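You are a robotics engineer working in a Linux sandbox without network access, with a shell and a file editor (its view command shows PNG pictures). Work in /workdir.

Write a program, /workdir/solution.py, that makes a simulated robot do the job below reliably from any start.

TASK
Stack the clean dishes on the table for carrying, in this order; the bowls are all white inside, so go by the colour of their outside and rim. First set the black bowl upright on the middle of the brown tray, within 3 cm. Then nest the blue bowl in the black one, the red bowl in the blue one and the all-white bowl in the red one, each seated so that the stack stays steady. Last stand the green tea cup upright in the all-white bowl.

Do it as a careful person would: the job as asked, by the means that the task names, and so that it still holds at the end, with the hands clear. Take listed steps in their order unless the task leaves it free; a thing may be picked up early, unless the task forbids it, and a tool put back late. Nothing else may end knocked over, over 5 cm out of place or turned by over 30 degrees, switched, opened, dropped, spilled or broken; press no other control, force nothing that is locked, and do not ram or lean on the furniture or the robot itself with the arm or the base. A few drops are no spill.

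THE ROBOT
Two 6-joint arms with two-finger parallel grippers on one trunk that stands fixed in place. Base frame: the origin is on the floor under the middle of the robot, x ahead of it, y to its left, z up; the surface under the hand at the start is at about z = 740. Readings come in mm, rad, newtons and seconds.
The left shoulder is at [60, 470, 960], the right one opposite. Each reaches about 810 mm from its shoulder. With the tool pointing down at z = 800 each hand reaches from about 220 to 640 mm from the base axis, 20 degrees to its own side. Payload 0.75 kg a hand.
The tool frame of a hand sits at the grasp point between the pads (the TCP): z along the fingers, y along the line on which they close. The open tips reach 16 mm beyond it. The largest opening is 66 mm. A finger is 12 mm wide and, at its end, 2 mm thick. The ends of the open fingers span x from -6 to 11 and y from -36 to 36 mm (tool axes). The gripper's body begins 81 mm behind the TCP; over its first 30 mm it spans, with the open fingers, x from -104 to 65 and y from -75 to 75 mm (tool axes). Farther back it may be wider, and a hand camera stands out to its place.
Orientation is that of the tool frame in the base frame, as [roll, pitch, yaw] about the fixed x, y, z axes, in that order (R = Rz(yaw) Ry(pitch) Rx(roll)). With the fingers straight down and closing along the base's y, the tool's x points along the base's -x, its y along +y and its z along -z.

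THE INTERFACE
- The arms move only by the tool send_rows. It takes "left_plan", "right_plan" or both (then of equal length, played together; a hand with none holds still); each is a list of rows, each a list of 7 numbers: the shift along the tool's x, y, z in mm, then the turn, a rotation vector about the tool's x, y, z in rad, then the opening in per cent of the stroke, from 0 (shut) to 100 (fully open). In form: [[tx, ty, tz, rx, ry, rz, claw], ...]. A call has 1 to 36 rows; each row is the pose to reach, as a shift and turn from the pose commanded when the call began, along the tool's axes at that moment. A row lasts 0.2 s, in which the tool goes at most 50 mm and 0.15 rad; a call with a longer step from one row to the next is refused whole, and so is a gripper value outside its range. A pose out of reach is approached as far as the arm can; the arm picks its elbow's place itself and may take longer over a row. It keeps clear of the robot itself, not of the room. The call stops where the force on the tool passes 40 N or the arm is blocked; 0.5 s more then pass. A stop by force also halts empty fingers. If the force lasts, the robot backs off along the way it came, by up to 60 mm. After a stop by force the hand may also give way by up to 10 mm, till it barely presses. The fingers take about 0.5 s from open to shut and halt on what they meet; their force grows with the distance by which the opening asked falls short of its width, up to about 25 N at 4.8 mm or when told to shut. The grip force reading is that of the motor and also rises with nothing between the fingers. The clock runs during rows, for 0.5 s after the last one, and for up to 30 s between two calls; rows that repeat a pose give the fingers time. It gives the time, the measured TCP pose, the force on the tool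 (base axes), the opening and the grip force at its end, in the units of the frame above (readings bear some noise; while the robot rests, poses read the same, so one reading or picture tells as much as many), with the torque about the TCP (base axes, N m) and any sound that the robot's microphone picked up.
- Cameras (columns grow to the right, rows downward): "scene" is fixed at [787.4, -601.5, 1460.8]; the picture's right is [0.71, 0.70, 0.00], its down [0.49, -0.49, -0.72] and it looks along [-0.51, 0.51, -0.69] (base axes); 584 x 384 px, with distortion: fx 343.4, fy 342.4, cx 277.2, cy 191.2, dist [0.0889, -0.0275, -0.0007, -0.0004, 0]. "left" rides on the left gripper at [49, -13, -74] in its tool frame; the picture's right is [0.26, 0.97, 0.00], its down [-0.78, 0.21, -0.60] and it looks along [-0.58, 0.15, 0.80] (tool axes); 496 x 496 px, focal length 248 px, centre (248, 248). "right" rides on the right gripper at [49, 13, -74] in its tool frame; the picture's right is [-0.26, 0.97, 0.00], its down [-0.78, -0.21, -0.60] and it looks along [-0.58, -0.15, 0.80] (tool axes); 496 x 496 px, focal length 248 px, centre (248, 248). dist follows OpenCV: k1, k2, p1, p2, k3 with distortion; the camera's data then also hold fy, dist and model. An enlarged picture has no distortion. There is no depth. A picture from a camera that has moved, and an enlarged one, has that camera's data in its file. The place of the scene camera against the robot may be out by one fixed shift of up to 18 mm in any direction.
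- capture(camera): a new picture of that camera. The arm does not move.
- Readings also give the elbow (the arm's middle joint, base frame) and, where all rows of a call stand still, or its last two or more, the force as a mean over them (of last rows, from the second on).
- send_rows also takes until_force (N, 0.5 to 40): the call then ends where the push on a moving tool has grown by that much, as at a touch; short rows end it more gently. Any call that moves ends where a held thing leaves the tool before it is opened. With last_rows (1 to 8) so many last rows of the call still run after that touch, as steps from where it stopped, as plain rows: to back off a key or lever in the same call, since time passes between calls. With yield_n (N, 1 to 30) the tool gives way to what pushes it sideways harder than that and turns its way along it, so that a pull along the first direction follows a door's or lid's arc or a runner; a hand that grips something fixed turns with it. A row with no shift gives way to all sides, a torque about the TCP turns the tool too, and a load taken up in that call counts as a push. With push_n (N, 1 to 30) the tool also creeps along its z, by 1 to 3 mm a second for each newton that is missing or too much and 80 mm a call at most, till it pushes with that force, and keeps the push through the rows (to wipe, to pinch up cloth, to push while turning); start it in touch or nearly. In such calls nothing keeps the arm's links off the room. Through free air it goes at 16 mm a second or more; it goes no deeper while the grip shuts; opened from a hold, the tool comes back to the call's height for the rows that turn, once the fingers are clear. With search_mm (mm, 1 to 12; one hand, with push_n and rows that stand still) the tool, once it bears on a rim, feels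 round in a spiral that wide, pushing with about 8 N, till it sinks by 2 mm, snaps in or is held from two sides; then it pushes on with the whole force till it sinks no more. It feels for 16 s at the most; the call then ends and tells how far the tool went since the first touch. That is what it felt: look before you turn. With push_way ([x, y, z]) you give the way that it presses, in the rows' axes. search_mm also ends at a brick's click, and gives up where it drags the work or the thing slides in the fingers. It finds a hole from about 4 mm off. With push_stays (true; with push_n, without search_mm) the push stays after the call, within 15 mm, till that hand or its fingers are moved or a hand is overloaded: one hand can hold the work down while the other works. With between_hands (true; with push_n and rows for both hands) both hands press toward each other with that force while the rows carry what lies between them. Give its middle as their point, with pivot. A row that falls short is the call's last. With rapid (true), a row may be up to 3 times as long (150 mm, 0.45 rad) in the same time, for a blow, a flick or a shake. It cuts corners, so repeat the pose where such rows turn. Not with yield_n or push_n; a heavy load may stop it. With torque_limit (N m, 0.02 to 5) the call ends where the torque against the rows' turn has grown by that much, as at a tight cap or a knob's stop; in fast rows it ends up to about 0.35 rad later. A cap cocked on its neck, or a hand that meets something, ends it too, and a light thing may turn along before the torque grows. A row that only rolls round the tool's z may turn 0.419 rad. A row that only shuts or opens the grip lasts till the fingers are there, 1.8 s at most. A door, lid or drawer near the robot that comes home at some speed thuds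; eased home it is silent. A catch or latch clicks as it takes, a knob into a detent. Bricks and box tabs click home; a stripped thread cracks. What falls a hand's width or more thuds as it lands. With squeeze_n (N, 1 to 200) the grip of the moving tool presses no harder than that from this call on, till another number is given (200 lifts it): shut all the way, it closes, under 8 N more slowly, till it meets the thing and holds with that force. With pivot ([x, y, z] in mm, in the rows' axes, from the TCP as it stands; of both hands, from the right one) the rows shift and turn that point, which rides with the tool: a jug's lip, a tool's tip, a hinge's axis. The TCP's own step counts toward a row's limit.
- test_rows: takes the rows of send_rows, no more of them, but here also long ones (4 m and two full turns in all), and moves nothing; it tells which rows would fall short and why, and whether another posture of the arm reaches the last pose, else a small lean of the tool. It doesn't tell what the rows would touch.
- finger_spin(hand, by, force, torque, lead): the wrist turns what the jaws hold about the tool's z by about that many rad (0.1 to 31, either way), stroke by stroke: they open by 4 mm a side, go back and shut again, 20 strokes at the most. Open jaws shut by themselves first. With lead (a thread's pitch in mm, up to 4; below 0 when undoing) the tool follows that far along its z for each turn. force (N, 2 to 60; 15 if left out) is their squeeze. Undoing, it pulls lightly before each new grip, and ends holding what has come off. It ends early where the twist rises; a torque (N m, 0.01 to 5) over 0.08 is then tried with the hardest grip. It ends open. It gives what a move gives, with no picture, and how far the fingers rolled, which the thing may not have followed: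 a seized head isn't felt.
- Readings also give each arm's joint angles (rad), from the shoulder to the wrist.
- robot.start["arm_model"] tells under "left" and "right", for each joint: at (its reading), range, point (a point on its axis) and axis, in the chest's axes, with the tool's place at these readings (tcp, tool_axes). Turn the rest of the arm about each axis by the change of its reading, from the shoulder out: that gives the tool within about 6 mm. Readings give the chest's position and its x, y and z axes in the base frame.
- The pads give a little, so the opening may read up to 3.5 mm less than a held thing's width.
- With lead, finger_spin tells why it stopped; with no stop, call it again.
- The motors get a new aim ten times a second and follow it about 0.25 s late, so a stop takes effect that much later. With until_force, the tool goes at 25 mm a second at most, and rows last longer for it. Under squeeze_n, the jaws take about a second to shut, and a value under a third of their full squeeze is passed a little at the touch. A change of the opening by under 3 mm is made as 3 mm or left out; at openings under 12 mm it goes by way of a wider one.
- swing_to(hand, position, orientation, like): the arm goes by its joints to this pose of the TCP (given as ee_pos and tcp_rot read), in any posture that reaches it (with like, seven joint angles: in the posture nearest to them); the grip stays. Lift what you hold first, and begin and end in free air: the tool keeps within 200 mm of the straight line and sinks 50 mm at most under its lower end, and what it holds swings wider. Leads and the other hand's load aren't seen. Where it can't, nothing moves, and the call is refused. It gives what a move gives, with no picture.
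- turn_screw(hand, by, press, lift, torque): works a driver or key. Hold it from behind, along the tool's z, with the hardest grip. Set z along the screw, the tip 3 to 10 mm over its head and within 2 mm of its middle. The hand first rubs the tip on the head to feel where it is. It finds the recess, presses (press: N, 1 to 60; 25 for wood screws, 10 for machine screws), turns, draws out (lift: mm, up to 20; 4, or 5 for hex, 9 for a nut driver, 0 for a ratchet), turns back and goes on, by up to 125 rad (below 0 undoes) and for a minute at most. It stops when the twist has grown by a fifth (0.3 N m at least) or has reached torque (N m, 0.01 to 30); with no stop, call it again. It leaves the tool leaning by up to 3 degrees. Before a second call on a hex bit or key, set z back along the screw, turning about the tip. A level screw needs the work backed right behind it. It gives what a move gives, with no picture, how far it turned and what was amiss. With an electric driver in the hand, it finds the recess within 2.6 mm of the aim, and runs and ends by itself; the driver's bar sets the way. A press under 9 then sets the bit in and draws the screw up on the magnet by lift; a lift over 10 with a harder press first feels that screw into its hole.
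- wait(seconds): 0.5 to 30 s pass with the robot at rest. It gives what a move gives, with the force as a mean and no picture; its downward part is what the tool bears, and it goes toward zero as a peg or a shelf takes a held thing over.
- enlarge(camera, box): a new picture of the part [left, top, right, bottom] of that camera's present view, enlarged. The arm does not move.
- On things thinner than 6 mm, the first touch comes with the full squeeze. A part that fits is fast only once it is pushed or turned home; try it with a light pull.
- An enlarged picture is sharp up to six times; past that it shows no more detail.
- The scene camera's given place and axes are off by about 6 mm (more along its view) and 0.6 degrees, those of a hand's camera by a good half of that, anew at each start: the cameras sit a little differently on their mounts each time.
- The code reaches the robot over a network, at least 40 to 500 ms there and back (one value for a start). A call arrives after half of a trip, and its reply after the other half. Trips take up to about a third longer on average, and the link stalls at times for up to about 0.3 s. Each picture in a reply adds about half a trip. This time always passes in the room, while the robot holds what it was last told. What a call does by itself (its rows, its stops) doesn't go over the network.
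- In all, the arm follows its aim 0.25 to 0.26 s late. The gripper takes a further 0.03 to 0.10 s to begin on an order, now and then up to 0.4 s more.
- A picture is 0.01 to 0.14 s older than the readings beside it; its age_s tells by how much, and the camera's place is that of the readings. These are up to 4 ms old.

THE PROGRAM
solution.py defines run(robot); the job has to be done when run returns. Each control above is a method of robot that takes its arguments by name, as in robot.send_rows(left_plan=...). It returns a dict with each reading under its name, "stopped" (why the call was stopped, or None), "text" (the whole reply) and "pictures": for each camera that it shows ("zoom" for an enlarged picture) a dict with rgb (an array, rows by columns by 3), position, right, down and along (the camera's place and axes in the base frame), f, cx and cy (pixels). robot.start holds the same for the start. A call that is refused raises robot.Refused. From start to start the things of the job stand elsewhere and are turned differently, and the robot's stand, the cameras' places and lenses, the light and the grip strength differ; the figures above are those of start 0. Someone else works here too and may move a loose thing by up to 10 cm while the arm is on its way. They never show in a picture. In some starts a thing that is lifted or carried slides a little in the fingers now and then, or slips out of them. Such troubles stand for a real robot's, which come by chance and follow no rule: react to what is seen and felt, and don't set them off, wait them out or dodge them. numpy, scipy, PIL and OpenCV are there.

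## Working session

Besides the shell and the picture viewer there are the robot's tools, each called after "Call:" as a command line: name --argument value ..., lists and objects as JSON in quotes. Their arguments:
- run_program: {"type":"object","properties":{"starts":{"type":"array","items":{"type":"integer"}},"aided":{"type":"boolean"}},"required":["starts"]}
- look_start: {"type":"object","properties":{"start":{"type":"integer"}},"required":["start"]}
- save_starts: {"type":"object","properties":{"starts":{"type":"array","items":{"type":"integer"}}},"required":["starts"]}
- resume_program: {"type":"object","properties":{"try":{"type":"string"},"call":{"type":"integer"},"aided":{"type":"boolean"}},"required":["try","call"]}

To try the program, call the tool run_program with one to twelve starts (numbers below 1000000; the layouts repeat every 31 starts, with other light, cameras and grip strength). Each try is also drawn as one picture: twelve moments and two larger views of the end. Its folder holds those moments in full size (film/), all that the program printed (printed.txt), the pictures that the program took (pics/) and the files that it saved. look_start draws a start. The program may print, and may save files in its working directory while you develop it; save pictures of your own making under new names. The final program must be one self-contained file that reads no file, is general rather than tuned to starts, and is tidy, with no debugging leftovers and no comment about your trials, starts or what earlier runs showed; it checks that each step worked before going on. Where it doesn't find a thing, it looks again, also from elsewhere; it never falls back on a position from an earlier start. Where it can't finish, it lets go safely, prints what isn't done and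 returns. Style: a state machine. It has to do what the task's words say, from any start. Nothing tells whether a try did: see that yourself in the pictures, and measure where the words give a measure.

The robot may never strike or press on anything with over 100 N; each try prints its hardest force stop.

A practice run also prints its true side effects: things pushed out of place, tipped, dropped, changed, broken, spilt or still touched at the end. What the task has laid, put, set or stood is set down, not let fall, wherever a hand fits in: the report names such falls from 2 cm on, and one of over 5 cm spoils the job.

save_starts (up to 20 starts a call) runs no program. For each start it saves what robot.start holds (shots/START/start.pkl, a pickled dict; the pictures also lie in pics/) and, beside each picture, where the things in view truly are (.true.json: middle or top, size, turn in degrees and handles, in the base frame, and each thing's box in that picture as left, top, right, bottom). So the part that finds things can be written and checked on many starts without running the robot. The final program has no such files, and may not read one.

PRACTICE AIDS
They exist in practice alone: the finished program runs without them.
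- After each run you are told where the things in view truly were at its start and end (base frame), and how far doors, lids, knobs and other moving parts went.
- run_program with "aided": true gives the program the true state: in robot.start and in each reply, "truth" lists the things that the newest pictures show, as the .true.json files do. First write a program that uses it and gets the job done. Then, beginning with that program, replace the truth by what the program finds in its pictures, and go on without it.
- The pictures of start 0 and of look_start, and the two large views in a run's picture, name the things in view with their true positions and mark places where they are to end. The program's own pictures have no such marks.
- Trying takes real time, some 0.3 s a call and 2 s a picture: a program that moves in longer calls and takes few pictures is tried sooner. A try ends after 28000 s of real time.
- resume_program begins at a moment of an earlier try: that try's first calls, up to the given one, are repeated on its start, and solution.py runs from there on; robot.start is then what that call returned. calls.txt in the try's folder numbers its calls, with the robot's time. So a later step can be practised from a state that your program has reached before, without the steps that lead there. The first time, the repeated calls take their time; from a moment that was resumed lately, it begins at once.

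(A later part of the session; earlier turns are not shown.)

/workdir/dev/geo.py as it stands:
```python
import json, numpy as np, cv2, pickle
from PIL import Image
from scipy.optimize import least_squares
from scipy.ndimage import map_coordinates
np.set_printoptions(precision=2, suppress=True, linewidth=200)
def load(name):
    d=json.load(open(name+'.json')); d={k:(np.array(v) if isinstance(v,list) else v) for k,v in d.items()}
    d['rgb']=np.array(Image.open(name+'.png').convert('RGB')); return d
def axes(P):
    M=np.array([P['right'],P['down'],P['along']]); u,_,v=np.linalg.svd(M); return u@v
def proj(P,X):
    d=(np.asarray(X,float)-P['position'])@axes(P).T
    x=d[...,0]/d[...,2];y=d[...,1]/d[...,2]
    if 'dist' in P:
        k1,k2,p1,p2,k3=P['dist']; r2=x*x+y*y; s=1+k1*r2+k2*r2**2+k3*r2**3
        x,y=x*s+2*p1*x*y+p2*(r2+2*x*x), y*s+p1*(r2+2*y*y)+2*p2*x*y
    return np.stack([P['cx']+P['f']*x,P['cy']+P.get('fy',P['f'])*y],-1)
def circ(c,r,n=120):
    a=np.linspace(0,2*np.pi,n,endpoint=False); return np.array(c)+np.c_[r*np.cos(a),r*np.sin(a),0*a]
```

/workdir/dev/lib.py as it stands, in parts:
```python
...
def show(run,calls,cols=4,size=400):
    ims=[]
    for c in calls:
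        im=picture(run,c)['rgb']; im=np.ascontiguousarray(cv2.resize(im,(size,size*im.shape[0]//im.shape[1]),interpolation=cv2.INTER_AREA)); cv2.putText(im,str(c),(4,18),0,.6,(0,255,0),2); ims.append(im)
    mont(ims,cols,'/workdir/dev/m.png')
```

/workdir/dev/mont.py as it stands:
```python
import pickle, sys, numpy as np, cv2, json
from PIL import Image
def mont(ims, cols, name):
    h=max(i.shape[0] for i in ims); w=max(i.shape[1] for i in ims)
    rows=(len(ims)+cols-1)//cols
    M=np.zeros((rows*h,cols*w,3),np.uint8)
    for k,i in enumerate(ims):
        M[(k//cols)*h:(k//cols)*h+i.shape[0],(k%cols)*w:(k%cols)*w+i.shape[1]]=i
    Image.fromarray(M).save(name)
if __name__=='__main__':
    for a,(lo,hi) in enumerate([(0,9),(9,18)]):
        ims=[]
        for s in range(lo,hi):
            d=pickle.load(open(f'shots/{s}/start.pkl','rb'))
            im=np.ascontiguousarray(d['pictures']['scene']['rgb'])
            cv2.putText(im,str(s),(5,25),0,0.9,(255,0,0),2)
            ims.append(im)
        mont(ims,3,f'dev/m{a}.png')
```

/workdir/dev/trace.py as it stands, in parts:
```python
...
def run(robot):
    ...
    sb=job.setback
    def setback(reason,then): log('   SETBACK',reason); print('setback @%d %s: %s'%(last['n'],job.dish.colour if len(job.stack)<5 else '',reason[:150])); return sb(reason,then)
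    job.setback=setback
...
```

```bash
cd /workdir; head -c 29000 src/f_job.py
```

```text
# ---------------------------------------------------------------- the job

MOST_SETBACKS = 20
OFF_MIDDLE = 25.0      # a stack that stands farther from the tray's middle is built anew
SEARCH_SPOTS = [np.array([x, y, 800.0]) for x in (540, 330) for y in (110, -110, 330, -330)]


class Job:
    """The state machine.  Each state is a method that gives the next state, or None at the end."""

    def __init__(self, robot):
        self.robot = robot
        self.scene = SceneCamera(robot)
        self.arms = []
        self.arms += [Arm(robot, name, self.arms) for name in ("left", "right")]
        self.tray = None
        self.cans = []
        self.homes = {}          # where each dish was first seen on the table
        self.loose = {}          # rims of the dishes that aren't stacked, as last seen or lost
        self.stack = []          # rims of the stacked dishes, from the bottom up
        self.tried = []          # grips that were chosen for the present dish
        self.setbacks = 0
        self.failure = None      # why the job was given up
        self.plan = None
        self.source = None       # the dish's rim as the working hand saw it before lifting it
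        self.held = None         # that rim in the working hand's tool frame
        self.target = None       # where the working hand is to bring that rim
        self.watcher = None      # the camera that watches the setting down, if any
        self.goal = None         # the target as that camera sees it
        self.vantage = 0         # which of its postures a watching hand tries first

    def run(self):
        state = self.survey
        while state is not None:
            try:
                state = state()
            except (Stopped, self.robot.Refused) as trouble:
                state = self.setback(f"a move was stopped ({trouble})", self.recover)

    # ------------------------------------------------------------ what the states share

    @property
    def dish(self):
        """The dish whose turn it is."""
        return ORDER[min(len(self.stack), len(ORDER) - 1)]

    @property
    def top(self):
        """The dish on top of the stack."""
        return ORDER[len(self.stack) - 1]

    @property
    def arm(self):
        return self.plan.arm

    @property
    def nesting(self):
        return self.watcher in self.arms

    def setback(self, reason, then, weight=1):
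        """The state to go on with after something went wrong; too many setbacks lead step by step to the end."""
        self.setbacks += weight
        if self.setbacks <= MOST_SETBACKS:
            return then
        if self.failure is None:
            self.failure, self.setbacks = reason, MOST_SETBACKS + 1
        return (self.lay_aside, self.let_go, self.report)[min(self.setbacks - MOST_SETBACKS - 1, 2)]

    def obstacles(self):
        standing = [(dish, rim) for dish, rim in self.loose.items() if dish != self.dish] + list(zip(ORDER, self.stack))
        return self.cans + [Obstacle(rim.centre + dish.outer * np.sin(rim.tilt) * UP, dish.outer) for dish, rim in standing]

    def seat(self):
        """Where the present dish's rim belongs."""
        if self.stack:
            return self.stack[-1].shifted(self.dish.seat * UP)
        return Rim(at_height(self.tray.centre, TABLE_Z + TRAY_FLOOR + self.dish.height), UP)

    def spots_near(self, point):
        return free_spots(self.dish, point, self.tray, list(self.homes.values()), self.obstacles())

    def in_hand(self):
        """The held dish's rim, as the working hand has it."""
        return self.held.through(self.arm.pose)

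    def push(self, rim):
        """Count the present dish as stacked."""
        self.loose.pop(self.dish, None)
        self.stack.append(rim)
        self.tried, self.vantage = [], 0

    def pop(self):
        """Count the stack's top dish as loose again."""
        top = self.top
        self.loose[top] = self.stack.pop()
        self.tried = []

    def shift_stack(self, point):
        self.stack = [Rim(at_height(point, rim.centre[2]), UP) for rim in self.stack]

    def park(self, *arms):
        """Park these arms, first the one that has the most room for it."""
        for arm in sorted(arms, key=lambda arm: -arm.room(np.linspace(arm.joints, park_posture(arm), 8)[1:])):
            arm.swing(park_posture(arm), FULL_OPENING)

    def draw_back(self):
        """Take the empty hand back along its fingers, and up."""
        self.arm.move(self.arm.pose @ Pose(-30 * UP, np.eye(3)), step=6)
        self.arm.move(self.arm.pose.shifted(max(70, FREE_HEIGHT - self.arm.pose.pos[2]) * UP), FULL_OPENING)

    def renew_tray(self):
        """Look for the tray in the scene camera's last picture; gives how far it has moved."""
        known, found = self.tray, self.scene.find_tray()
        if found is None or (known is not None and apart(found.centre, known.centre) < 6):
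            return np.zeros(3)
        self.tray = found
        return found.centre - (known or found).centre

    def stack_fault(self):
        """What the scene camera's last picture shows to be wrong with the stack, if anything."""
        known = self.stack[-1]
        rim = find_rim(self.scene.zoom(known.centre, 160), self.top, known, 110, 40)
        if rim is None:
            return None
        if rim.tilt > LEVEL or abs(rim.centre[2] - known.centre[2]) > 20:
            return f"the {self.top.name} isn't seated"
        self.shift_stack(rim.centre)
        return "the stack is off the tray's middle" if apart(rim.centre, self.tray.centre) > OFF_MIDDLE else None

    def viewpoints(self):
        """Bring the cameras to one view after another; gives each camera and the point at which it looks."""
        last = [at_height(self.loose[self.dish].centre, 800)] if self.dish in self.loose else []
        if last and self.stack and apart(last[0], self.stack[-1].centre) < 200:
            last.insert(0, self.seat().centre)
        for spot, sides in [(spot, 7) for spot in last] + [(spot, 3) for spot in SEARCH_SPOTS]:
            yield self.scene, spot
            for arm in sorted(self.arms, key=lambda arm: apart(arm.shoulder, spot))[:1 + (sides > 3)]:
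                for joints in circling_postures(arm, spot, sides):
                    if arm.room(np.linspace(arm.joints, joints, 7)) > ARM_ROOM:
                        arm.swing(joints, FULL_OPENING)
                        yield arm, spot
                self.park(arm)

    def adopt(self, plan, target, watcher):
        self.plan, self.target, self.watcher = plan, target, watcher
        self.tried.append(plan.take)
        self.goal = None if self.nesting else target
        return self.watch if self.nesting else self.reach

    def find_stack(self, postures):
        """The stack's top rim, as the watching hand sees it from one of these postures; else None."""
        known = self.stack[-1]
        for _ in postures:
            self.watcher.swing(postures[self.vantage % len(postures)], FULL_OPENING)
            for rough in chain(rims_near(self.watcher.look(), self.top, known, 140, 0.1, 0.5, 45), [known]):
                rim = find_rim(self.watcher.zoom(rough.centre, 100), self.top, rough, 40, 40, 0.1, 0.6)
                if rim is not None:
                    return rim
            self.vantage += 1
        return None

    def feel_dish(self):
        """Renew the dish's place in the hand from the hand's own camera."""
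        if not self.arm.holds:
            raise Stopped("the dish has left the fingers")
        rim = follow_rim(self.arm.look(), self.dish, self.in_hand(), 20, 0.22)
        if rim is not None:
            self.held = rim.through(self.arm.pose.inverse())

    def sight(self, reach):
        """Renew the target from how the watching camera sees the held dish; tells whether it does."""
        if self.watcher is None:
            return False
        expected = self.in_hand().through(self.target.onto(self.goal))
        view = self.watcher.zoom(expected.centre, self.dish.outer + reach + 10)
        rim = follow_rim(view, self.dish, expected, reach, 0.4)
        if rim is None:
            return False
        if self.watcher is self.scene:
            # From so far off, the size of a half-hidden rim tells its height less well than the arm does.
            rim = Rim(view.onto(rim.centre, expected.centre[2]), rim.normal)
        self.target = self.goal.through(rim.onto(self.in_hand()))
        return True

    # ------------------------------------------------------------ finding and choosing

    def survey(self):
        """Find the tray and the loose dishes with the scene camera, and see that the stack is in order."""
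        self.park(*self.arms)
        self.scene.look()
        found = self.scene.level(self.scene.find_dishes(ORDER[len(self.stack):]))
        self.loose.update(found)
        self.homes = {dish: rim.centre for dish, rim in found.items()} | self.homes
        self.renew_tray()
        fault = self.stack and self.stack_fault()
        if fault:
            self.pop()
            return self.setback(fault, self.survey)
        if len(self.stack) == len(ORDER):
            return self.report
        self.cans = green_cans(self.scene.whole, self.loose.get(CUP))
        return self.choose if self.tray and self.dish in found else self.search

    def search(self):
        """Look closely for a dish that may have fallen: round where it last was, then all over the table."""
        found, doubtful = None, []
        for eye, spot in self.viewpoints():
            eye.look()
            self.tray = self.tray or eye.find_tray()
            if found is None:
                rims = lying_rims(eye.zoom(spot, 175), self.dish, spot, 140)
                borne_out = [rim for rim in rims if any(angle_between(rim.normal, d.normal) < 0.2 for d in doubtful)]
                found = rims[0] if len(rims) == 1 else next(iter(borne_out), None)
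                doubtful += rims
            if found is not None and self.tray is not None:
                self.loose[self.dish] = found
                self.park(*self.arms)
                return self.choose
        return self.setback(f"the {self.dish.name if self.tray else 'tray'} isn't to be seen", self.survey, 11)

    def choose(self):
        """Choose the hand and its grips.  A dish that can't go straight to its seat goes to a free place first."""
        dish, source, seat, obstacles = self.dish, self.loose[self.dish], self.seat(), self.obstacles()
        rebuilding = apart(seat.centre, self.tray.centre) > OFF_MIDDLE
        above, aside, tilt = source.offset_from(seat)
        near_enough = 8 if self.stack else min(12 + 3 * len(self.tried), OFF_MIDDLE - 3)
        if not rebuilding and abs(above) < 12 and tilt < 0.07 and length(aside) < near_enough:
            self.push(Rim(source.centre, UP))
            return self.survey
        plan = None if rebuilding else best_plan(self.arms, dish, source, seat, obstacles, self.tried)
        if plan is not None:
            return self.adopt(plan, seat, plan.arm.other if self.stack else self.scene)
        for spot in self.spots_near(source.centre):
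            if best_plan(self.arms, dish, spot, seat, obstacles) is not None:
                plan = best_plan(self.arms, dish, source, spot, obstacles, self.tried)
                if plan is not None:
                    return self.adopt(plan, spot, None)
        return self.setback(f"no hand can carry the {dish.name}", self.survey, 7)

    def watch(self):
        """Let the other hand find the stack's top rim: before the dish is taken, unless something is in the way."""
        source, known = self.loose[self.dish], self.stack[-1]
        way = self.plan.way(self.dish, source, self.target)
        postures = [joints for joints in watch_postures(self.watcher, known.centre + 15 * UP)
                    if self.arm.room(way, joints, loaded=True) > ARM_ROOM]
        if not self.arm.holds and (not postures or apart(source.centre, known.centre) < 135):
            return self.reach
        rim = self.find_stack(postures)
        if rim is None:
            if self.arm.holds:
                return self.setback("the stack isn't to be seen", self.lay_aside, 3)
            self.pop()
            return self.setback("the stack isn't to be seen", self.survey, 3)
        if apart(rim.centre, known.centre) > 45:
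            self.shift_stack(rim.centre)
        self.goal = rim.shifted(self.dish.seat * rim.normal)
        self.target = Rim(at_height(rim.centre, self.seat().centre[2]), UP)
        return self.carry if self.arm.holds else self.reach

    # ------------------------------------------------------------ taking

    def reach(self):
        """Bring the hand before the dish and find the dish with the hand's camera."""
        expected = self.loose[self.dish]
        standoff = self.plan.take.pose(self.dish, expected, STANDOFF)
        short = max(FREE_HEIGHT - standoff.pos[2], 0)
        self.arm.swing(self.arm.posture_near(standoff.shifted(short * UP)), FULL_OPENING)
        if short > 30:
            self.arm.move(standoff)
        self.source = find_rim(self.arm.look(), self.dish, expected, 45, 40, 0.15, 0.45)
        if self.source is None:
            return self.setback(f"the {self.dish.name} isn't where it was seen", self.recover)
        return self.straddle

    def straddle(self):
        """Bring the fingers to both sides of the rim, looking again after each move."""
        arm, dish, grip = self.arm, self.dish, self.plan.take
        back = 30
        for attempt in range(7):
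            arm.move(grip.pose(dish, self.source, back), GRIP_OPENING)
            rim = follow_rim(arm.look(), dish, self.source, 15, 0.25 if back == 0 else 0.45)
            if rim is None:
                break
            self.source = rim
            along, across, deeper = (arm.pose.inverse() @ grip.pose(dish, rim)).pos
            leeway = 1 + attempt / 4
            if back == 0 and abs(along) < 4 * leeway and abs(across) < 2 * leeway and abs(deeper + 0.3) < leeway:
                return self.pinch
            if abs(across) < 9:
                back = 0
        return self.setback(f"the fingers don't get round the {dish.name}'s rim", self.recover)

    def pinch(self):
        self.held = self.source.through(self.arm.pose.inverse())
        self.arm.set_fingers(0)
        if 2.5 < self.arm.gap < (12 if self.dish.is_cup else 8):
            return self.lift
        self.arm.set_fingers(GRIP_OPENING)
        return self.setback(f"the fingers missed the {self.dish.name}'s rim", self.recover)

    def lift(self):
        """Lift the dish a little, upright, and see that it comes along."""
        poses = [self.arm.pose]
        for rim in righting(self.source) or [self.source.shifted(22 * UP)]:
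            poses += path_between(poses[-1], self.source.onto(rim) @ poses[0], 8, 0.05)
        self.arm.glide(poses[1:])
        self.feel_dish()
        if self.watcher is self.scene:
            self.target = self.goal.shifted((self.source.centre - self.loose[self.dish].centre) * [1, 1, 0])
        return self.carry

    # ------------------------------------------------------------ bringing

    def carry(self):
        """Carry the dish upright to above its target."""
        arm, dish, obstacles = self.arm, self.dish, self.obstacles()
        over = Rim(at_height(self.target.centre, carry_height(dish, self.target.centre, obstacles)), UP)
        joints = arm.posture_near(self.plan.leave.pose(dish, over))
        swing = azimuth_of(over.centre - arm.shoulder) - azimuth_of(self.source.centre - arm.shoulder)
        upright = self.source.normal if self.source.tilt < LEVEL else UP
        self.target = Rim(self.target.centre, turn(swing * UP) @ upright)
        arm.glide(carry_path(arm, dish, self.held, self.target.normal, joints, obstacles))
        self.feel_dish()
        return self.aim

    def aim(self):
        """See that the tray or the stack still is where it was, and how the dish stands to it."""
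        if self.watcher is self.scene:
            self.scene.look()
            moved = self.renew_tray()
            self.goal, self.target = self.goal.shifted(moved), self.target.shifted(moved)
            self.sight(70)
        elif self.nesting:
            if self.goal is None:
                return self.step_aside
            rim = self.goal.shifted(-self.dish.seat * self.goal.normal)
            if not still_there(self.watcher.zoom(rim.centre, 100), self.top, rim):
                return self.setback("the stack isn't where it was seen", self.step_aside)
            if not self.sight(60):
                self.vantage += 1
                return self.setback(f"the {self.dish.name} isn't to be seen over the stack", self.step_aside, 2)
        return self.lower

    def step_aside(self):
        """Take the dish out of the way, so that the other hand can see the stack."""
        self.arm.move(self.arm.pose.shifted([30, 125 * self.arm.mirror, 10]))
        return self.watch

    def lower(self):
        """Lower the dish to just above its target, in line with it."""
        for attempt in range(7):
            above, aside, tilt = self.in_hand().offset_from(self.target)
            leeway = 1 + max(attempt - 2, 0) / 3
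            if above < 17 and length(aside) < 3.5 * leeway and tilt < 0.05 * leeway:
                return self.set_down
            height = above if length(aside) > 35 else 28 if length(aside) > 8 or above > 45 else 12
            self.arm.move(self.in_hand().onto(self.target.shifted(height * self.target.normal)) @ self.arm.pose, step=8)
            if not self.arm.holds:
                raise Stopped("the dish has left the fingers")
            self.sight(25)
        return self.setback(f"the {self.dish.name} doesn't come in line", self.recover)

    def set_down(self):
        """Let the dish sink till it rests, take the pressure off, and see where it stands."""
        above = self.in_hand().offset_from(self.target)[0]
        beyond = 30 if not self.nesting else 6 if self.dish.is_cup else 0
        rests = self.arm.sink(max(above + beyond, 1))
        self.arm.relax()
        if self.nesting:
            self.sight(20)
            rests = self.in_hand().offset_from(self.target)[0] < 10
        elif rests:
            self.target = Rim(at_height(self.target.centre, self.in_hand().centre[2]), self.target.normal)
            if self.sight(25) and apart(self.in_hand().centre, self.target.centre) > 10:
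                return self.setback(f"the {self.dish.name} is off the tray's middle", self.lower)
        return self.release if rests else self.setback(f"the {self.dish.name} doesn't come to rest", self.recover)

    def release(self):
        self.loose[self.dish] = self.in_hand()
        self.arm.set_fingers(20)
        self.draw_back()
        self.park(self.arm)
        if self.failure:
            return self.finish
        return self.check if self.nesting else self.survey

    def check(self):
        """See that the dish sits level and deep in the bowl below it; else it is to be taken again."""
        dish = self.dish
        rim = find_rim(self.watcher.zoom(self.goal.centre, 115), dish, self.goal, 50, 50)
        if rim is not None:
            above, aside, tilt = rim.offset_from(self.goal)
            if -11 < above < (5 if dish.is_cup else 10) and length(aside) < 14 and tilt < 0.11:
                self.push(self.seat().shifted(above * UP))
                return self.survey
        return self.setback(f"the {dish.name} isn't seated", self.survey)

    # ------------------------------------------------------------ going wrong, and ending

    def recover(self):
        """Rise clear; then go on with the dish if it is still held, or else look for it anew."""
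        if self.plan is None:
            return self.survey
        if self.arm.holds:
            self.arm.move(self.arm.pose.shifted(30 * UP), step=8)
            self.feel_dish()
            return self.carry
        if self.arm.opening == 0:
            self.loose[self.dish] = Rim(at_height(self.in_hand().centre, TABLE_Z + self.dish.height), UP)
        if self.arm.pose.pos[2] < FREE_HEIGHT + 25:
            self.draw_back()
        return self.survey

    def lay_aside(self):
        """Carry a held dish that can't be stacked now to a free place on the table."""
        if self.plan is None or not self.arm.holds:
            return self.finish if self.failure else self.survey
        self.park(self.arm.other)
        for spot in self.spots_near(self.in_hand().centre):
            leave, cost = easiest_leave(self.arm, self.plan.leave, self.dish, spot, self.obstacles())
            if cost < np.inf:
                self.plan, self.target, self.watcher = replace(self.plan, leave=leave), spot, None
                return self.carry
        return self.let_go

    def let_go(self):
        """Set down on the spot what is still held."""
        if self.plan is not None and self.arm.holds:
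            self.arm.sink(150)
            self.arm.relax()
            self.arm.set_fingers(20)
            self.draw_back()
        return self.finish if self.failure else self.survey

    def finish(self):
        self.park(*self.arms)
        return self.report

    def report(self):
        missing = ORDER[len(self.stack):]
        if missing:
            print(f"Not done, as {self.failure}: " + ", ".join(dish.name for dish in missing) + " not stacked.")
        else:
            print("Done: the four bowls are nested on the tray and the cup stands in the top one.")
        return None


def run(robot):
    Job(robot).run()
```

```bash
cd /workdir; sed -i 's/def setback(reason,then): /def setback(reason,then,weight=1): /; s/return sb(reason,then)/return sb(reason,then,weight)/' dev/trace.py; grep -n "def setback" dev/trace.py; cat dev/lib.py; cat dev/t17.py; cat dev/t1.py; cat runs/014_start38/trace.txt | tail -70 | cut -c1-220
```

```text
46:    def setback(reason,then,weight=1): log('   SETBACK',reason); print('setback @%d %s: %s'%(last['n'],job.dish.colour if len(job.stack)<5 else '',reason[:150])); return sb(reason,then,weight)
import sys, os
sys.path.insert(0,'/workdir/dev')
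from geo import load
from mont import mont
from PIL import Image
import pickle, json, glob
for f in ('a_head','b_vision','c_look','d_arm','e_grip'):
    exec(compile(open(f'/workdir/src/{f}.py').read(),f,'exec'))
np.set_printoptions(precision=2, suppress=True, linewidth=200)
def draw(view,dish,rim,im=None,col=(0,255,0)):
    im=np.ascontiguousarray(view.rgb.astype(np.uint8)) if im is None else im
    for p in view.project(rim.centre+dish.edge*spokes(rim.normal,72)): cv2.circle(im,tuple(int(round(x)) for x in p),1,col,-1)
    return im
def picture(run,call):
    """the picture taken by that call number"""
    d=glob.glob(f'/workdir/runs/{run}')[0]
    calls=[int(l.split()[0]) for l in open(d+'/calls.txt') if l.split()[-1] in('capture','enlarge')]
    names=sorted(n[:-4] for n in glob.glob(d+'/pics/*.png') if not os.path.basename(n).startswith('000_'))
    names.sort(key=lambda n:int(os.path.basename(n).split('_')[0]))
    return load(names[calls.index(call)])
def show(run,calls,cols=4,size=400):
    ims=[]
    for c in calls:
        im=picture(run,c)['rgb']; im=np.ascontiguousarray(cv2.resize(im,(size,size*im.shape[0]//im.shape[1]),interpolation=cv2.INTER_AREA)); cv2.putText(im,str(c),(4,18),0,.6,(0,255,0),2); ims.append(im)
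    mont(ims,cols,'/workdir/dev/m.png')
from lib import *
import time
for c,d in((113,BLUE),(114,BLUE),(113,BLACK),(112,WHITE),(108,BLUE),(108,BLACK)):
    v=View(picture('013_start2',c)); t0=time.time()
    p=np.array([350,-100,800.]) if d is not WHITE else np.array([500,-300,800.])
    print(c,d.colour,lying_rims(v,d,p,140),time.time()-t0)
import sys,pickle,time,json
exec(open('src/a_head.py').read()+open('src/b_vision.py').read())
np.set_printoptions(precision=2, suppress=True, linewidth=200)
C=[];S=[]
for s in [0,1,2,4,5,6,8,12,13,14,15,17]:
    st,Z=pickle.load(open(f'runs/005_start{s}/zooms.pkl','rb'))
    bowls=[BLACK,BLUE,RED,WHITE]; out=[]; P=[]
    for th,z in Z:
        v=View(z); c=np.array(th['centre']); c[2]=th['foot_top_z'][1]
        if 'tray' in th['name']:
            c=c+off; g=tray_guesses(v,c+[10,10,0],60); t,seen=fit_tray(v,g[0],6); out.append(f'tray {(t.centre-c).round(0)[:2]} {(np.degrees(t.yaw)-th["yaw"]+90)%180-90:.1f} {seen:.2f}'); continue
        d=bowls.pop(0) if 'bowl' in th['name'] else CUP
        if 'can' in th['name']: c=v.pos+(c-[0,0,20]-v.pos)*(v.pos[2]-815)/(v.pos[2]-842)
        rs=[fit_rim(v,d,g) for g in rim_guesses(v,d,Rim(c,UP),60,2)]; rs=[r for r in rs if r]
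        if not rs: out.append(th['name']+' none'); continue
        r=max(rs,key=lambda r:r.seen)
        if 'can' in th['name']: out.append(f'can {r.seen:.2f}'); continue
        out.append(f'{d.colour} {np.degrees(angle_between(r.normal,UP)):.1f} {r.seen:.2f}')
        off=r.centre-c
        P.append((c-[0,0,.5],r.centre,v.pos,r.normal))
        if d is not CUP:
            b,o=rim_colours(v,d,r); C.append((d.colour,np.median(b,0),np.median(np.abs(b-o).max(1))))
    print(s,' | '.join(out))
    P=np.array(P)
    f=least_squares(lambda x:np.r_[((P[:,1]-P[0,2])*x[6:,None]@turn(x[:3]).T+P[0,2]+x[3:6]-P[:,0]).ravel(),x[:3]*10],np.r_[np.zeros(6),np.ones(5)])
    S.append(np.r_[f.x[6:]*[d.edge for d in ORDER],np.abs(f.fun).max()])
print(np.array(S).mean(0),np.array(S).std(0))
for c in ('black','blue','red','white'):
    a=np.array([np.r_[b,o] for k,b,o in C if k==c]); print(c,a.min(0),a.max(0))

print('whole pictures')
for s in range(20):
    st=pickle.load(open(f'shots/{s}/start.pkl','rb')); v=View(st['pictures']['scene']); T=json.load(open(f'shots/{s}/pics/000_scene.true.json'))['things']
    t0=time.time(); o=[]
    def lab(c):
        k=min(T,key=lambda t:np.hypot(*(c-t['centre'])[:2])); e=np.hypot(*(c-k['centre'])[:2]); return (k['name'].split()[-1]+'%d'%e) if e<70 else '-'
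    for d in (BLACK,CUP):
        z=TABLE_Z+d.height
        for g in rim_guesses(v,d,Rim(TABLE_MIDDLE+UP*d.height,UP),TABLE_REACH,8 if d is BLACK else 3):
            r=fit_rim(v,d,g,0.03); c=v.pos+(g.centre-v.pos)*(z-v.pos[2])/(g.centre-v.pos)[2]
            o.append(lab(c)+(':%.2f'%r.seen if r else ''))
        o.append('|')
    for g in tray_guesses(v,TABLE_MIDDLE+UP*20,400):
        t,sc=fit_tray(v,g,12); o.append(lab(t.centre)+':%.2f'%sc)
    print(s,' '.join(o),'%.1fs'%(time.time()-t0))
CHECK #227 t333
   #228 check red [278. -54. 832.] d[ 1.  2. -5.] n2.6 s0.88 above -4.6 aside [0.7 1.5] tilt 0.3 F [  2.4 -12.1   1.2] TRUE [281 -57 801]t0y101 [281 -57 788]t0y101
SURVEY #228 t333
   #232 find_dishes white [ 530. -286.  800.] d[-15. -10. -15.] n0.4 s0.92  TRUE [ 521 -291  771]t0y176
   #233 find_dishes green [550. -78. 813.] d[-15.  -6. -17.] n0.5 s0.86  TRUE [545 -82 778]t0y143
   #235 stack_fault red [291. -54. 834.] d[-5. -1.  0.] n0.7 s0.89  TRUE [281 -57 801]t0y101 [281 -57 788]t0y101
CHOOSE #235 t336
    white right az -189/-119 f-1 p0.00 c0.4 tray [301.9 -36.3 760. ] cans [] shift [  0.    0.  -19.3]
WATCH #235 t336
   #238 find_stack red [270. -46. 823.] d[-0.  0. -1.] n2.0 s0.90  TRUE [281 -57 801]t0y101 [281 -57 788]t0y101
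REACH #238 t342
   #240 reach white [ 516. -293.  796.] d[-13.  -7.  -4.] n1.9 s1.00  TRUE [ 521 -291  771]t0y176
STRADDLE #240 t347
   #242 straddle white [ 519. -298.  797.] d[ 3. -5.  1.] n2.0 s0.69 togo [ 2.9 -7.3 29.6] TRUE [ 521 -291  771]t0y176
   #244 straddle white [ 520. -298.  797.] d[ 1. -1.  1.] n1.7 s0.61 togo [-1.5 -3.1 -0.4] TRUE [ 521 -291  771]t0y176
   #246 straddle white [ 520. -298.  797.] d[ 0.  0. -0.] n1.9 s0.67 togo [0.6 0.  0.6] TRUE [ 521 -291  771]t0y176
PINCH #246 t354
   F [-6.3 -4.1  6.5] gap 5.2 z 802.5
LIFT #247 t356
   #249 feel_dish white [ 517. -293.  810.] d[0. 5. 0.] n2.1 s0.62 gap 5.2 bite 11.3 [ -0.4 -51.8  19.7] [ -2.7 -16.2 -54.9] TRUE [ 517 -288  782]t4y-178
CARRY #249 t358
   #251 feel_dish white [266. -46. 924.] d[ 0.  0. -0.] n1.6 s0.58 gap 5.2 bite 11.6 [ -0.4 -51.9  19.7] [ -2.5 -16.5 -54.8] TRUE [264 -43 896]t1y-109 [281 -57 801]t0y101
AIM #251 t364
   MISHAP drop [ 19.6 -33.    0. ]
   SETBACK a move was stopped (practice mishap)
RECOVER #254 t370
SURVEY #256 t374
   #260 find_dishes white [290. -58. 846.] d[41. 12. 30.] n0.5 s0.94  TRUE [282 -60 815]t0y-115 [282 -60 801]t0y101
   #261 find_dishes green [550. -78. 813.] d[-15.  -6. -17.] n0.4 s0.87  TRUE [545 -82 778]t0y143
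   #263 stack_fault red NONE  TRUE [282 -60 815]t0y-115 [282 -60 801]t0y101
CHOOSE #263 t381
    green right az -189/-119 f-1 p0.00 c0.4 tray [301.9 -36.3 760. ] cans [] shift [  0.    0.  -19.3]
SURVEY #263 t381
   #265 find_dishes green [550. -78. 812.] d[-15.  -6. -17.] n0.5 s0.87  TRUE [545 -82 778]t0y143
   #267 stack_fault white [291. -58. 847.] d[1. 0. 1.] n0.7 s0.90  TRUE [282 -60 815]t0y-115 [282 -60 801]t0y101
CHOOSE #267 t381
    green right az -111/-119 f-1 p0.25 c1.2 tray [301.9 -36.3 760. ] cans [] shift [  0.    0.  -19.3]
WATCH #267 t381
   #270 find_stack white [271. -50. 837.] d[ 0. -1. -2.] n2.4 s0.92  TRUE [282 -60 815]t0y-115 [282 -60 801]t0y101
REACH #270 t390
   #272 reach green [544. -82. 812.] d[-6. -4. -1.] n2.9 s1.00  TRUE [545 -82 778]t0y143
STRADDLE #272 t396
   #274 straddle green [546. -86. 813.] d[ 2. -3.  1.] n1.9 s0.81 togo [ 6.8  3.2 27.3] TRUE [545 -82 778]t0y143
   #276 straddle green [547. -86. 814.] d[ 1. -1.  0.] n2.2 s0.74 togo [ 1.1 -0.5 -3.8] TRUE [545 -82 778]t0y143
   #278 straddle green [547. -87. 813.] d[ 0. -0. -0.] n2.4 s0.73 togo [ 4.1 -2.6 -9.1] TRUE [545 -82 778]t0y143
   #280 straddle green [547. -86. 814.] d[0. 0. 0.] n2.1 s0.74 togo [ 1.3 -0.6 -4.4] TRUE [545 -82 778]t0y143
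   #282 straddle green [547. -86. 813.] d[-0.  0. -0.] n1.9 s0.75 togo [ 1.8  0.5 -2.8] TRUE [545 -82 778]t0y143
   #284 straddle green [547. -86. 814.] d[ 0. -0.  1.] n2.0 s0.69 togo [-1.7 -0.8  0.5] TRUE [545 -82 778]t0y143
PINCH #284 t407
   F [ 8.1  6.8 -1.2] gap 5.9 z 812.2
LIFT #285 t409
   #287 feel_dish green [545. -91. 830.] d[ 0. -3.  1.] n3.2 s0.65 gap 5.9 bite 17.0 [  5.5 -30.6   0.2] [ 15.1  -2.9 -55.2] TRUE [543 -86 794]t1y141
CARRY #287 t411
   no mishap possible
   #289 feel_dish green [269. -49. 958.] d[ 0.  0. -0.] n2.5 s0.62 gap 5.9 bite 16.8 [  5.5 -30.7   0.4] [ 14.9  -2.8 -55.3] TRUE [271 -43 923]t3y133 [282 -60 815]t0y-115
AIM #289 t416
   #291 sight green [264. -35. 954.] d[-7. 14.  5.] n3.5 s0.72 above 91.8 aside [-11.7  15.7] tilt 2.9 F [ 6.8 17.4 -2. ] TRUE [271 -43 923]t3y133 [282 -60 815]t0y-115
LOWER #291 t416
   #293 sight green [272. -50. 894.] d[-3. -1. -2.] n1.8 s0.81 above 32.5 aside [-1.   0.6] tilt 0.7 F [0.1 1.3 4.1] TRUE [280 -58 865]t1y133 [282 -60 815]t0y-115
   #295 sight green [270. -51. 872.] d[-1.  0.  0.] n2.1 s0.76 above 10.5 aside [-1.8 -0.7] tilt 0.5 F [-2.1 -5.2  2.3] TRUE [279 -60 842]t0y133 [282 -60 815]t0y-115
SET_DOWN #295 t422
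   #302 sight green [271. -49. 862.] d[-1. -0. -1.] n1.4 s0.72 above 0.3 aside [-0.5  0.5] tilt 1.1 F [ 1.6  1.8 -1.5] TRUE [281 -58 833]t0y134 [282 -60 815]t0y-115
   F [ 1.6  1.8 -1.5] gap 5.9 z 865.8
RELEASE #302 t430
CHECK #306 t441
   #307 check green [272. -49. 863.] d[0. 1. 1.] n1.8 s0.99 above 0.7 aside [0.1 0.9] tilt 0.8 F [ 3.  13.4  3.7] TRUE [281 -58 833]t0y133 [282 -60 815]t0y-115
SURVEY #307 t441
   #311 stack_fault green [287. -56. 870.] d[-3.  1. -1.] n0.1 s1.00  TRUE [281 -58 833]t0y133 [282 -60 815]t0y-115
REPORT #311 t444
END ['bowl[282 -60 775]t0y65', 'tray[297 -38 750]t0y87', 'bowl[282 -60 788]t0y101', 'bowl[282 -60 801]t0y101', 'bowl[282 -60 815]t0y-115', ' cup[281 -58 833]t0y133']
```

View /workdir/start0/pics/000_scene.png

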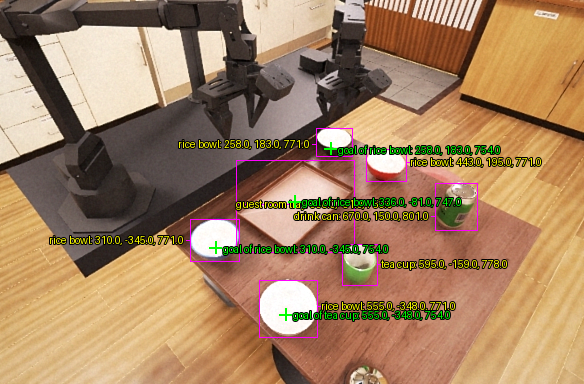

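```bash
cd /workdir; head -150 runs/014_start38/trace.txt | cut -c1-200 | grep -v "find_dishes" | head -125
```

```text
offsets [array([ 0.4, -3.3, -1.2]), array([ 0.6,  2.1, -1.4])]
SURVEY #0 t0
CHOOSE #9 t9
    black left az 258/116 f1 p0.00 c0.5 tray [301.9 -36.3 760. ] cans [] shift [  0.    0.  -19.3]
REACH #9 t9
   #11 reach black [264. 284. 802.] d[-16.  12.  -0.] n5.1 s0.89  TRUE [274 271 771]t0y-172
STRADDLE #11 t17
   #13 straddle black [271. 282. 801.] d[ 7. -2. -1.] n4.2 s0.74 togo [-11.2  -1.4  28.1] TRUE [274 271 771]t0y-172
   #15 straddle black [274. 283. 802.] d[3. 0. 1.] n4.1 s0.69 togo [-2.  -0.1 -0.1] TRUE [274 271 771]t0y-172
PINCH #15 t23
   F [ 1.9 -2.   7.3] gap 5.2 z 804.5
LIFT #16 t25
   #18 feel_dish black [268. 287. 822.] d[-3.  0.  0.] n3.9 s0.56 gap 5.2 bite 11.6 [ 5.8 52.  18.9] [  1.2  15.8 -55.1] TRUE [270 276 791]t1y-169
CARRY #18 t27
   MISHAP side [0.4 0.7 0.6]
   SETBACK a move was stopped (practice mishap)
RECOVER #26 t45
SURVEY #26 t45
SEARCH #37 t50
   #39 lying black at [292. 291. 800.] ['[279. 286. 801.] n[32. 73. 61.] s0.85'] 0.8s TRUE [260 265 778]t52y-180
CHOOSE #39 t50
    black left az 230/116 f1 p0.00 c0.8 tray [301.9 -36.3 760. ] cans [] shift [  0.    0.  -19.3]
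REACH #39 t50
   #41 reach black [273. 269. 811.] d[ -6. -17.  10.] n56.0 s0.93  TRUE [260 265 778]t52y-180
STRADDLE #41 t61
   #43 straddle black [276. 276. 804.] d[ 3.  7. -7.] n55.5 s0.73 togo [ 0.9  7.9 33.4] TRUE [260 265 778]t52y-180
   #45 straddle black [278. 279. 803.] d[ 2.  3. -1.] n55.4 s0.57 togo [-0.1  2.3 -1.5] TRUE [260 265 778]t52y-180
PINCH #45 t66
   F [0.  1.2 3. ] gap 5.2 z 848.7
LIFT #46 t68
   #48 feel_dish black [274. 278. 855.] d[ 2. -4. -2.] n2.7 s0.62 gap 5.2 bite 12.3 [ 0.1 51.9 18.9] [ -1.   16.5 -54.9] TRUE [274 263 828]t2y-172
CARRY #48 t75
   #50 feel_dish black [292. -43. 839.] d[-0. -0. -0.] n1.8 s0.50 gap 5.2 bite 12.1 [ 0.  51.8 19.1] [ -0.8  16.7 -54.8] TRUE [286 -55 814]t2y74
AIM #50 t83
   #53 sight black [300. -51. 849.] d[  7. -15.  10.] n1.6 s0.72 above 44.2 aside [ -2.2 -14.8] tilt 1.6 F [-8.  16.  -0.5] TRUE [286 -55 813]t2y74
LOWER #53 t83
   #55 sight black [308. -29. 827.] d[8. 3. 5.] n1.3 s0.72 above 22.3 aside [6. 7.] tilt 1.3 F [  7.  -15.7  -5.3] TRUE [298 -32 795]t1y74
   #57 sight black [307. -33. 820.] d[6. 2. 6.] n0.4 s0.72 above 15.3 aside [4.9 3. ] tilt 0.4 F [ 1.2 -0.4  4.8] TRUE [296 -37 787]t0y74
SET_DOWN #57 t88
   #64 sight black [307. -36. 808.] d[6. 2. 3.] n1.0 s0.74 above 3.2 aside [5.  0.1] tilt 1.0 F [-2.   0.3 -4.4] TRUE [297 -40 775]t1y73
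   F [-2.   0.3 -4.4] gap 5.2 z 805.9
RELEASE #64 t96
SURVEY #68 t107
CHOOSE #75 t107
    blue left az 230/116 f1 p0.00 c0.8 tray [301.9 -36.3 760. ] cans [] shift [  0.    0.  -19.3]
SURVEY #75 t107
   #83 stack_fault black [310. -37. 810.] d[4. 1. 3.] n0.6 s0.92  TRUE [297 -40 775]t0y73
CHOOSE #83 t107
    blue right az -209/-120 f-1 p0.00 c0.5 tray [301.9 -36.3 760. ] cans [] shift [  0.    0.  -19.3]
WATCH #83 t107
   #86 find_stack black [287. -31. 797.] d[ 1. -1. -1.] n2.0 s0.92  TRUE [297 -40 775]t0y73
REACH #86 t117
   #88 reach blue [ 359. -285.  795.] d[-25.  -9. -12.] n1.3 s0.92  TRUE [ 368 -284  771]t0y56
STRADDLE #88 t121
   #90 straddle blue [ 363. -291.  796.] d[ 4. -5.  1.] n1.2 s0.72 togo [-1.8 -8.  29.2] TRUE [ 368 -284  771]t0y56
   #92 straddle blue [ 364. -291.  796.] d[ 1. -0.  0.] n1.2 s0.74 togo [-0.9 -2.6  0.6] TRUE [ 368 -284  771]t0y56
   #94 straddle blue [ 364. -291.  796.] d[-0.  0.  0.] n1.2 s0.74 togo [-0.4 -0.4 -0.4] TRUE [ 368 -284  771]t0y56
PINCH #94 t128
   F [-7.3 -5.9  7.5] gap 3.3 z 800.6
LIFT #95 t130
   #97 feel_dish blue [ 363. -284.  816.] d[ 1.  7. -1.] n2.8 s0.59 gap 3.3 bite 11.3 [ -2.6 -50.2  19.3] [ -3.4 -15.9 -54.9] TRUE [ 366 -279  790]t4y64
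CARRY #97 t132
   #99 feel_dish blue [280. -30. 893.] d[ 0. -0. -0.] n0.5 s0.59 gap 3.3 bite 11.5 [ -2.5 -50.1  19.3] [ -3.6 -16.3 -54.8] TRUE [277 -27 865]t2y152 [297 -40 775]t0y73
AIM #99 t139
   MISHAP drop [53.7 38.   0. ]
   SETBACK a move was stopped (practice mishap)
RECOVER #102 t145
SURVEY #104 t150
   #113 stack_fault black NONE  TRUE [303 -28 782]t50y78
CHOOSE #113 t157
    blue left az 156/116 f1 p0.00 c0.1 tray [301.9 -36.3 760. ] cans [] shift [  0.    0.  -19.3]
WATCH #113 t157
REACH #113 t157
   #115 reach blue [349.  71. 796.] d[-15.  14. -13.] n3.9 s0.94  TRUE [354  54 775]t0y147
STRADDLE #115 t164
   #117 straddle blue [358.  69. 798.] d[ 9. -2.  2.] n3.2 s0.77 togo [-2.3 12.1 29.5] TRUE [354  54 775]t0y147
   #119 straddle blue [358.  69. 798.] d[0. 0. 0.] n3.2 s0.81 togo [-1.2  3.3 28.7] TRUE [354  54 775]t0y147
   #121 straddle blue [361.  69. 799.] d[ 2. -0.  1.] n3.2 s0.72 togo [ 1.5  2.1 -0.7] TRUE [354  54 775]t0y147
PINCH #121 t171
   F [-4.7  7.5  4.9] gap 3.3 z 805.5
LIFT #122 t173
   #124 feel_dish blue [356.  65. 808.] d[-6. -6. -3.] n5.5 s0.57 gap 3.3 bite 10.1 [-1.4 51.2 20.3] [ -3.5  15.5 -55.1] TRUE [349  53 785]t4y140
CARRY #124 t175
   #126 feel_dish blue [303. -39. 890.] d[ 1. -1. -1.] n3.4 s0.55 gap 3.3 bite 8.6 [-1.1 52.  21.8] [ -3.5  15.2 -55.1] TRUE [298 -47 865]t3y101 [284 -57 775]t0y69
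AIM #126 t181
STEP_ASIDE #126 t181
WATCH #127 t184
   #130 find_stack black [280. -54. 805.] d[ 1.  2. -3.] n2.4 s0.92  TRUE [284 -57 775]t0y69
CARRY #130 t188
   #132 feel_dish blue [276. -55. 892.] d[-1.  1.  1.] n4.0 s0.58 gap 3.3 bite 10.0 [-1.3 51.2 20.7] [ -3.6  15.8 -54.9] TRUE [271 -64 866]t3y101 [284 -57 775]t0y69
AIM #132 t192
   #134 sight blue [271. -67. 897.] d[ -4. -11.   7.] n4.7 s0.81 above 75.5 aside [-12.4  -9.8] tilt 2.8 F [-7.2 18.  -2.5] TRUE [271 -65 866]t3y101 [284 -57 775]t0y69
LOWER #134 t192
   #136 sight blue [277. -54. 848.] d[-4.  1. -1.] n3.0 s0.77 above 25.9 aside [-4.9  1.8] tilt 0.6 F [ 0.3 -3.3  3.5] TRUE [278 -54 816]t1y100 [284 -57 775]t0y69
   #138 sight blue [279. -55. 834.] d[-1. -0. -0.] n2.3 s0.77 above 12.3 aside [-2.1  0.3] tilt 0.1 F [ 0.8 -2.   5.1] TRUE [282 -56 803]t0y100 [284 -57 775]t0y69
SET_DOWN #138 t197
   #144 sight blue [278. -56. 823.] d[-1. -0. -0.] n1.8 s0.82 above 0.8 aside [-2.3 -0.9] tilt 0.7 F [ 4.1 -6.4 -1.8] TRUE [281 -57 791]t1y100 [281 -57 775]t0y66
   F [ 4.1 -6.4 -1.8] gap 3.3 z 823.9
RELEASE #144 t203
CHECK #148 t215
   #149 check blue [277. -56. 820.] d[-4. -1. -2.] n2.2 s0.92 above -2.1 aside [-3.5 -1. ] tilt 0.3 F [  3.7 -12.2   2.6] TRUE [280 -57 788]t0y102 [280 -57 775]t0y66
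SURVEY #149 t215
   #157 stack_fault blue [296. -53. 825.] d[-14. -16.   3.] n0.7 s0.84  TRUE [280 -57 788]t0y102 [280 -57 775]t0y66
CHOOSE #157 t218
    red left az 214/114 f1 p0.00 c0.2 tray [301.9 -36.3 760. ] cans [] shift [  0.    0.  -19.3]
WATCH #157 t218
   #160 find_stack blue [277. -55. 820.] d[-0.  0. -1.] n2.2 s0.92  TRUE [280 -57 788]t0y102 [280 -57 775]t0y66
REACH #160 t225
   #162 reach red [475. 265. 792.] d[-14.   7.  -7.] n4.3 s0.90  TRUE [485 254 771]t0y142
STRADDLE #162 t229
   #164 straddle red [483. 266. 793.] d[8. 1. 2.] n3.8 s0.74 togo [-7.2 11.9 28.7] TRUE [485 254 771]t0y142
   #166 straddle red [483. 266. 794.] d[-1.  0.  1.] n3.8 s0.78 togo [-0.8 -0.1 27.7] TRUE [485 254 771]t0y142
   #168 straddle red [485. 267. 794.] d[3. 1. 1.] n3.8 s0.73 togo [-0.8  2.8  0.8] TRUE [485 254 771]t0y142
PINCH #168 t236
   F [-2.1  0.7  7.2] gap 5.5 z 801.4
LIFT #169 t238
   #171 feel_dish red [482. 267. 807.] d[-2. -2. -1.] n4.6 s0.65 gap 5.5 bite 10.2 [ 3.  52.1 20.7] [ -0.3  16.2 -55. ] TRUE [482 255 784]t1y141
CARRY #171 t240
   MISHAP side [0.7 0.4 0.6]
   SETBACK a move was stopped (practice mishap)
RECOVER #179 t259
SURVEY #179 t259
   #192 stack_fault blue [295. -53. 824.] d[-1. -0.  3.] n0.7 s0.81  TRUE [280 -57 788]t0y102 [280 -57 775]t0y66
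```

```bash
cd /workdir/dev; python3 -c "
from lib import *
show('014_start44',[288,290,308,310,329,347,365,401],4,380)
"; grep -n -E "#(28[0-9]|29[0-9]|30[0-9]|31[0-9]|32[0-9]|34[0-9]|36[0-9]|40[0-9]) " ../runs/014_start44/trace.txt | cut -c1-200
```

```text
209:   #282 find_dishes green [553.  43. 814.] d[  8. -19. -15.] n0.2 s0.93  TRUE [539  45 778]t0y-168
210:   #286 stack_fault red NONE  TRUE [316 -63 846]t46y-105 [305 -51 809]t1y116
211:SEARCH #286 t397
212:   #288 lying white at [322. -52. 857.] ['[315. -69. 856.] n[-49.  48.  73.] s0.61'] 1.7s TRUE [316 -63 846]t46y-105 [305 -51 809]t1y116
213:CHOOSE #288 t397
215:WATCH #288 t397
216:REACH #288 t397
217:   #290 reach white NONE  TRUE [316 -63 846]t46y-105 [305 -51 809]t1y116
219:RECOVER #290 t408
220:SURVEY #290 t408
221:   #300 find_dishes green [553.  43. 814.] d[  8. -19. -15.] n0.2 s0.94  TRUE [539  45 778]t0y-168
222:   #304 stack_fault red NONE  TRUE [316 -63 846]t46y-105 [305 -51 809]t1y116
223:SEARCH #304 t412
224:   #306 lying white at [322. -52. 857.] ['[316. -70. 856.] n[-48.  48.  73.] s0.62'] 1.3s TRUE [316 -63 846]t46y-105 [305 -51 809]t1y116
225:CHOOSE #306 t412
227:WATCH #306 t412
228:REACH #306 t412
229:   #308 reach white [310. -51. 875.] d[-6. 19. 19.] n42.3 s0.49  TRUE [316 -63 846]t46y-105 [305 -51 809]t1y116
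230:STRADDLE #308 t422
231:   #310 straddle white NONE  TRUE [316 -63 846]t46y-105 [305 -51 809]t1y116
233:RECOVER #310 t425
235:RECOVER #311 t427
236:SURVEY #311 t427
237:   #321 find_dishes green [553.  43. 814.] d[  8. -19. -15.] n0.2 s0.94  TRUE [539  45 778]t0y-168
238:   #325 stack_fault red NONE  TRUE [316 -63 846]t46y-105 [305 -51 809]t1y116
239:SEARCH #325 t430
240:   #327 lying white at [322. -52. 857.] ['[315. -69. 856.] n[-49.  48.  73.] s0.62'] 1.3s TRUE [316 -63 846]t46y-105 [305 -51 809]t1y116
241:CHOOSE #327 t430
243:WATCH #327 t430
244:REACH #327 t430
245:   #329 reach white NONE  TRUE [316 -63 846]t46y-105 [305 -51 809]t1y116
247:RECOVER #329 t443
248:SURVEY #329 t443
250:   #343 stack_fault red NONE  TRUE [316 -63 846]t46y-105 [305 -51 809]t1y116
251:SEARCH #343 t450
252:   #345 lying white at [322. -52. 857.] ['[316. -69. 856.] n[-49.  48.  73.] s0.61'] 1.2s TRUE [316 -63 846]t46y-105 [305 -51 809]t1y116
253:CHOOSE #345 t450
255:WATCH #345 t450
256:REACH #345 t450
257:   #347 reach white NONE  TRUE [316 -63 846]t46y-105 [305 -51 809]t1y116
259:RECOVER #347 t461
260:SURVEY #347 t461
262:   #361 stack_fault red NONE  TRUE [316 -63 846]t46y-105 [305 -51 809]t1y116
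263:SEARCH #361 t466
264:   #363 lying white at [322. -52. 857.] ['[316. -69. 856.] n[-48.  49.  73.] s0.62'] 1.2s TRUE [316 -63 846]t46y-105 [305 -51 809]t1y116
265:CHOOSE #363 t466
267:WATCH #363 t466
268:REACH #363 t466
269:   #365 reach white NONE  TRUE [316 -63 846]t46y-105 [305 -51 809]t1y116
271:RECOVER #365 t477
272:SURVEY #365 t477
293:   #401 reach white [310. -51. 876.] d[-6. 19. 20.] n42.8 s0.47  TRUE [316 -63 846]t46y-105 [305 -51 809]t1y116
294:STRADDLE #401 t508
295:   #403 straddle white NONE  TRUE [316 -63 846]t46y-105 [305 -51 809]t1y116
297:RECOVER #403 t511
298:SURVEY #403 t511
```

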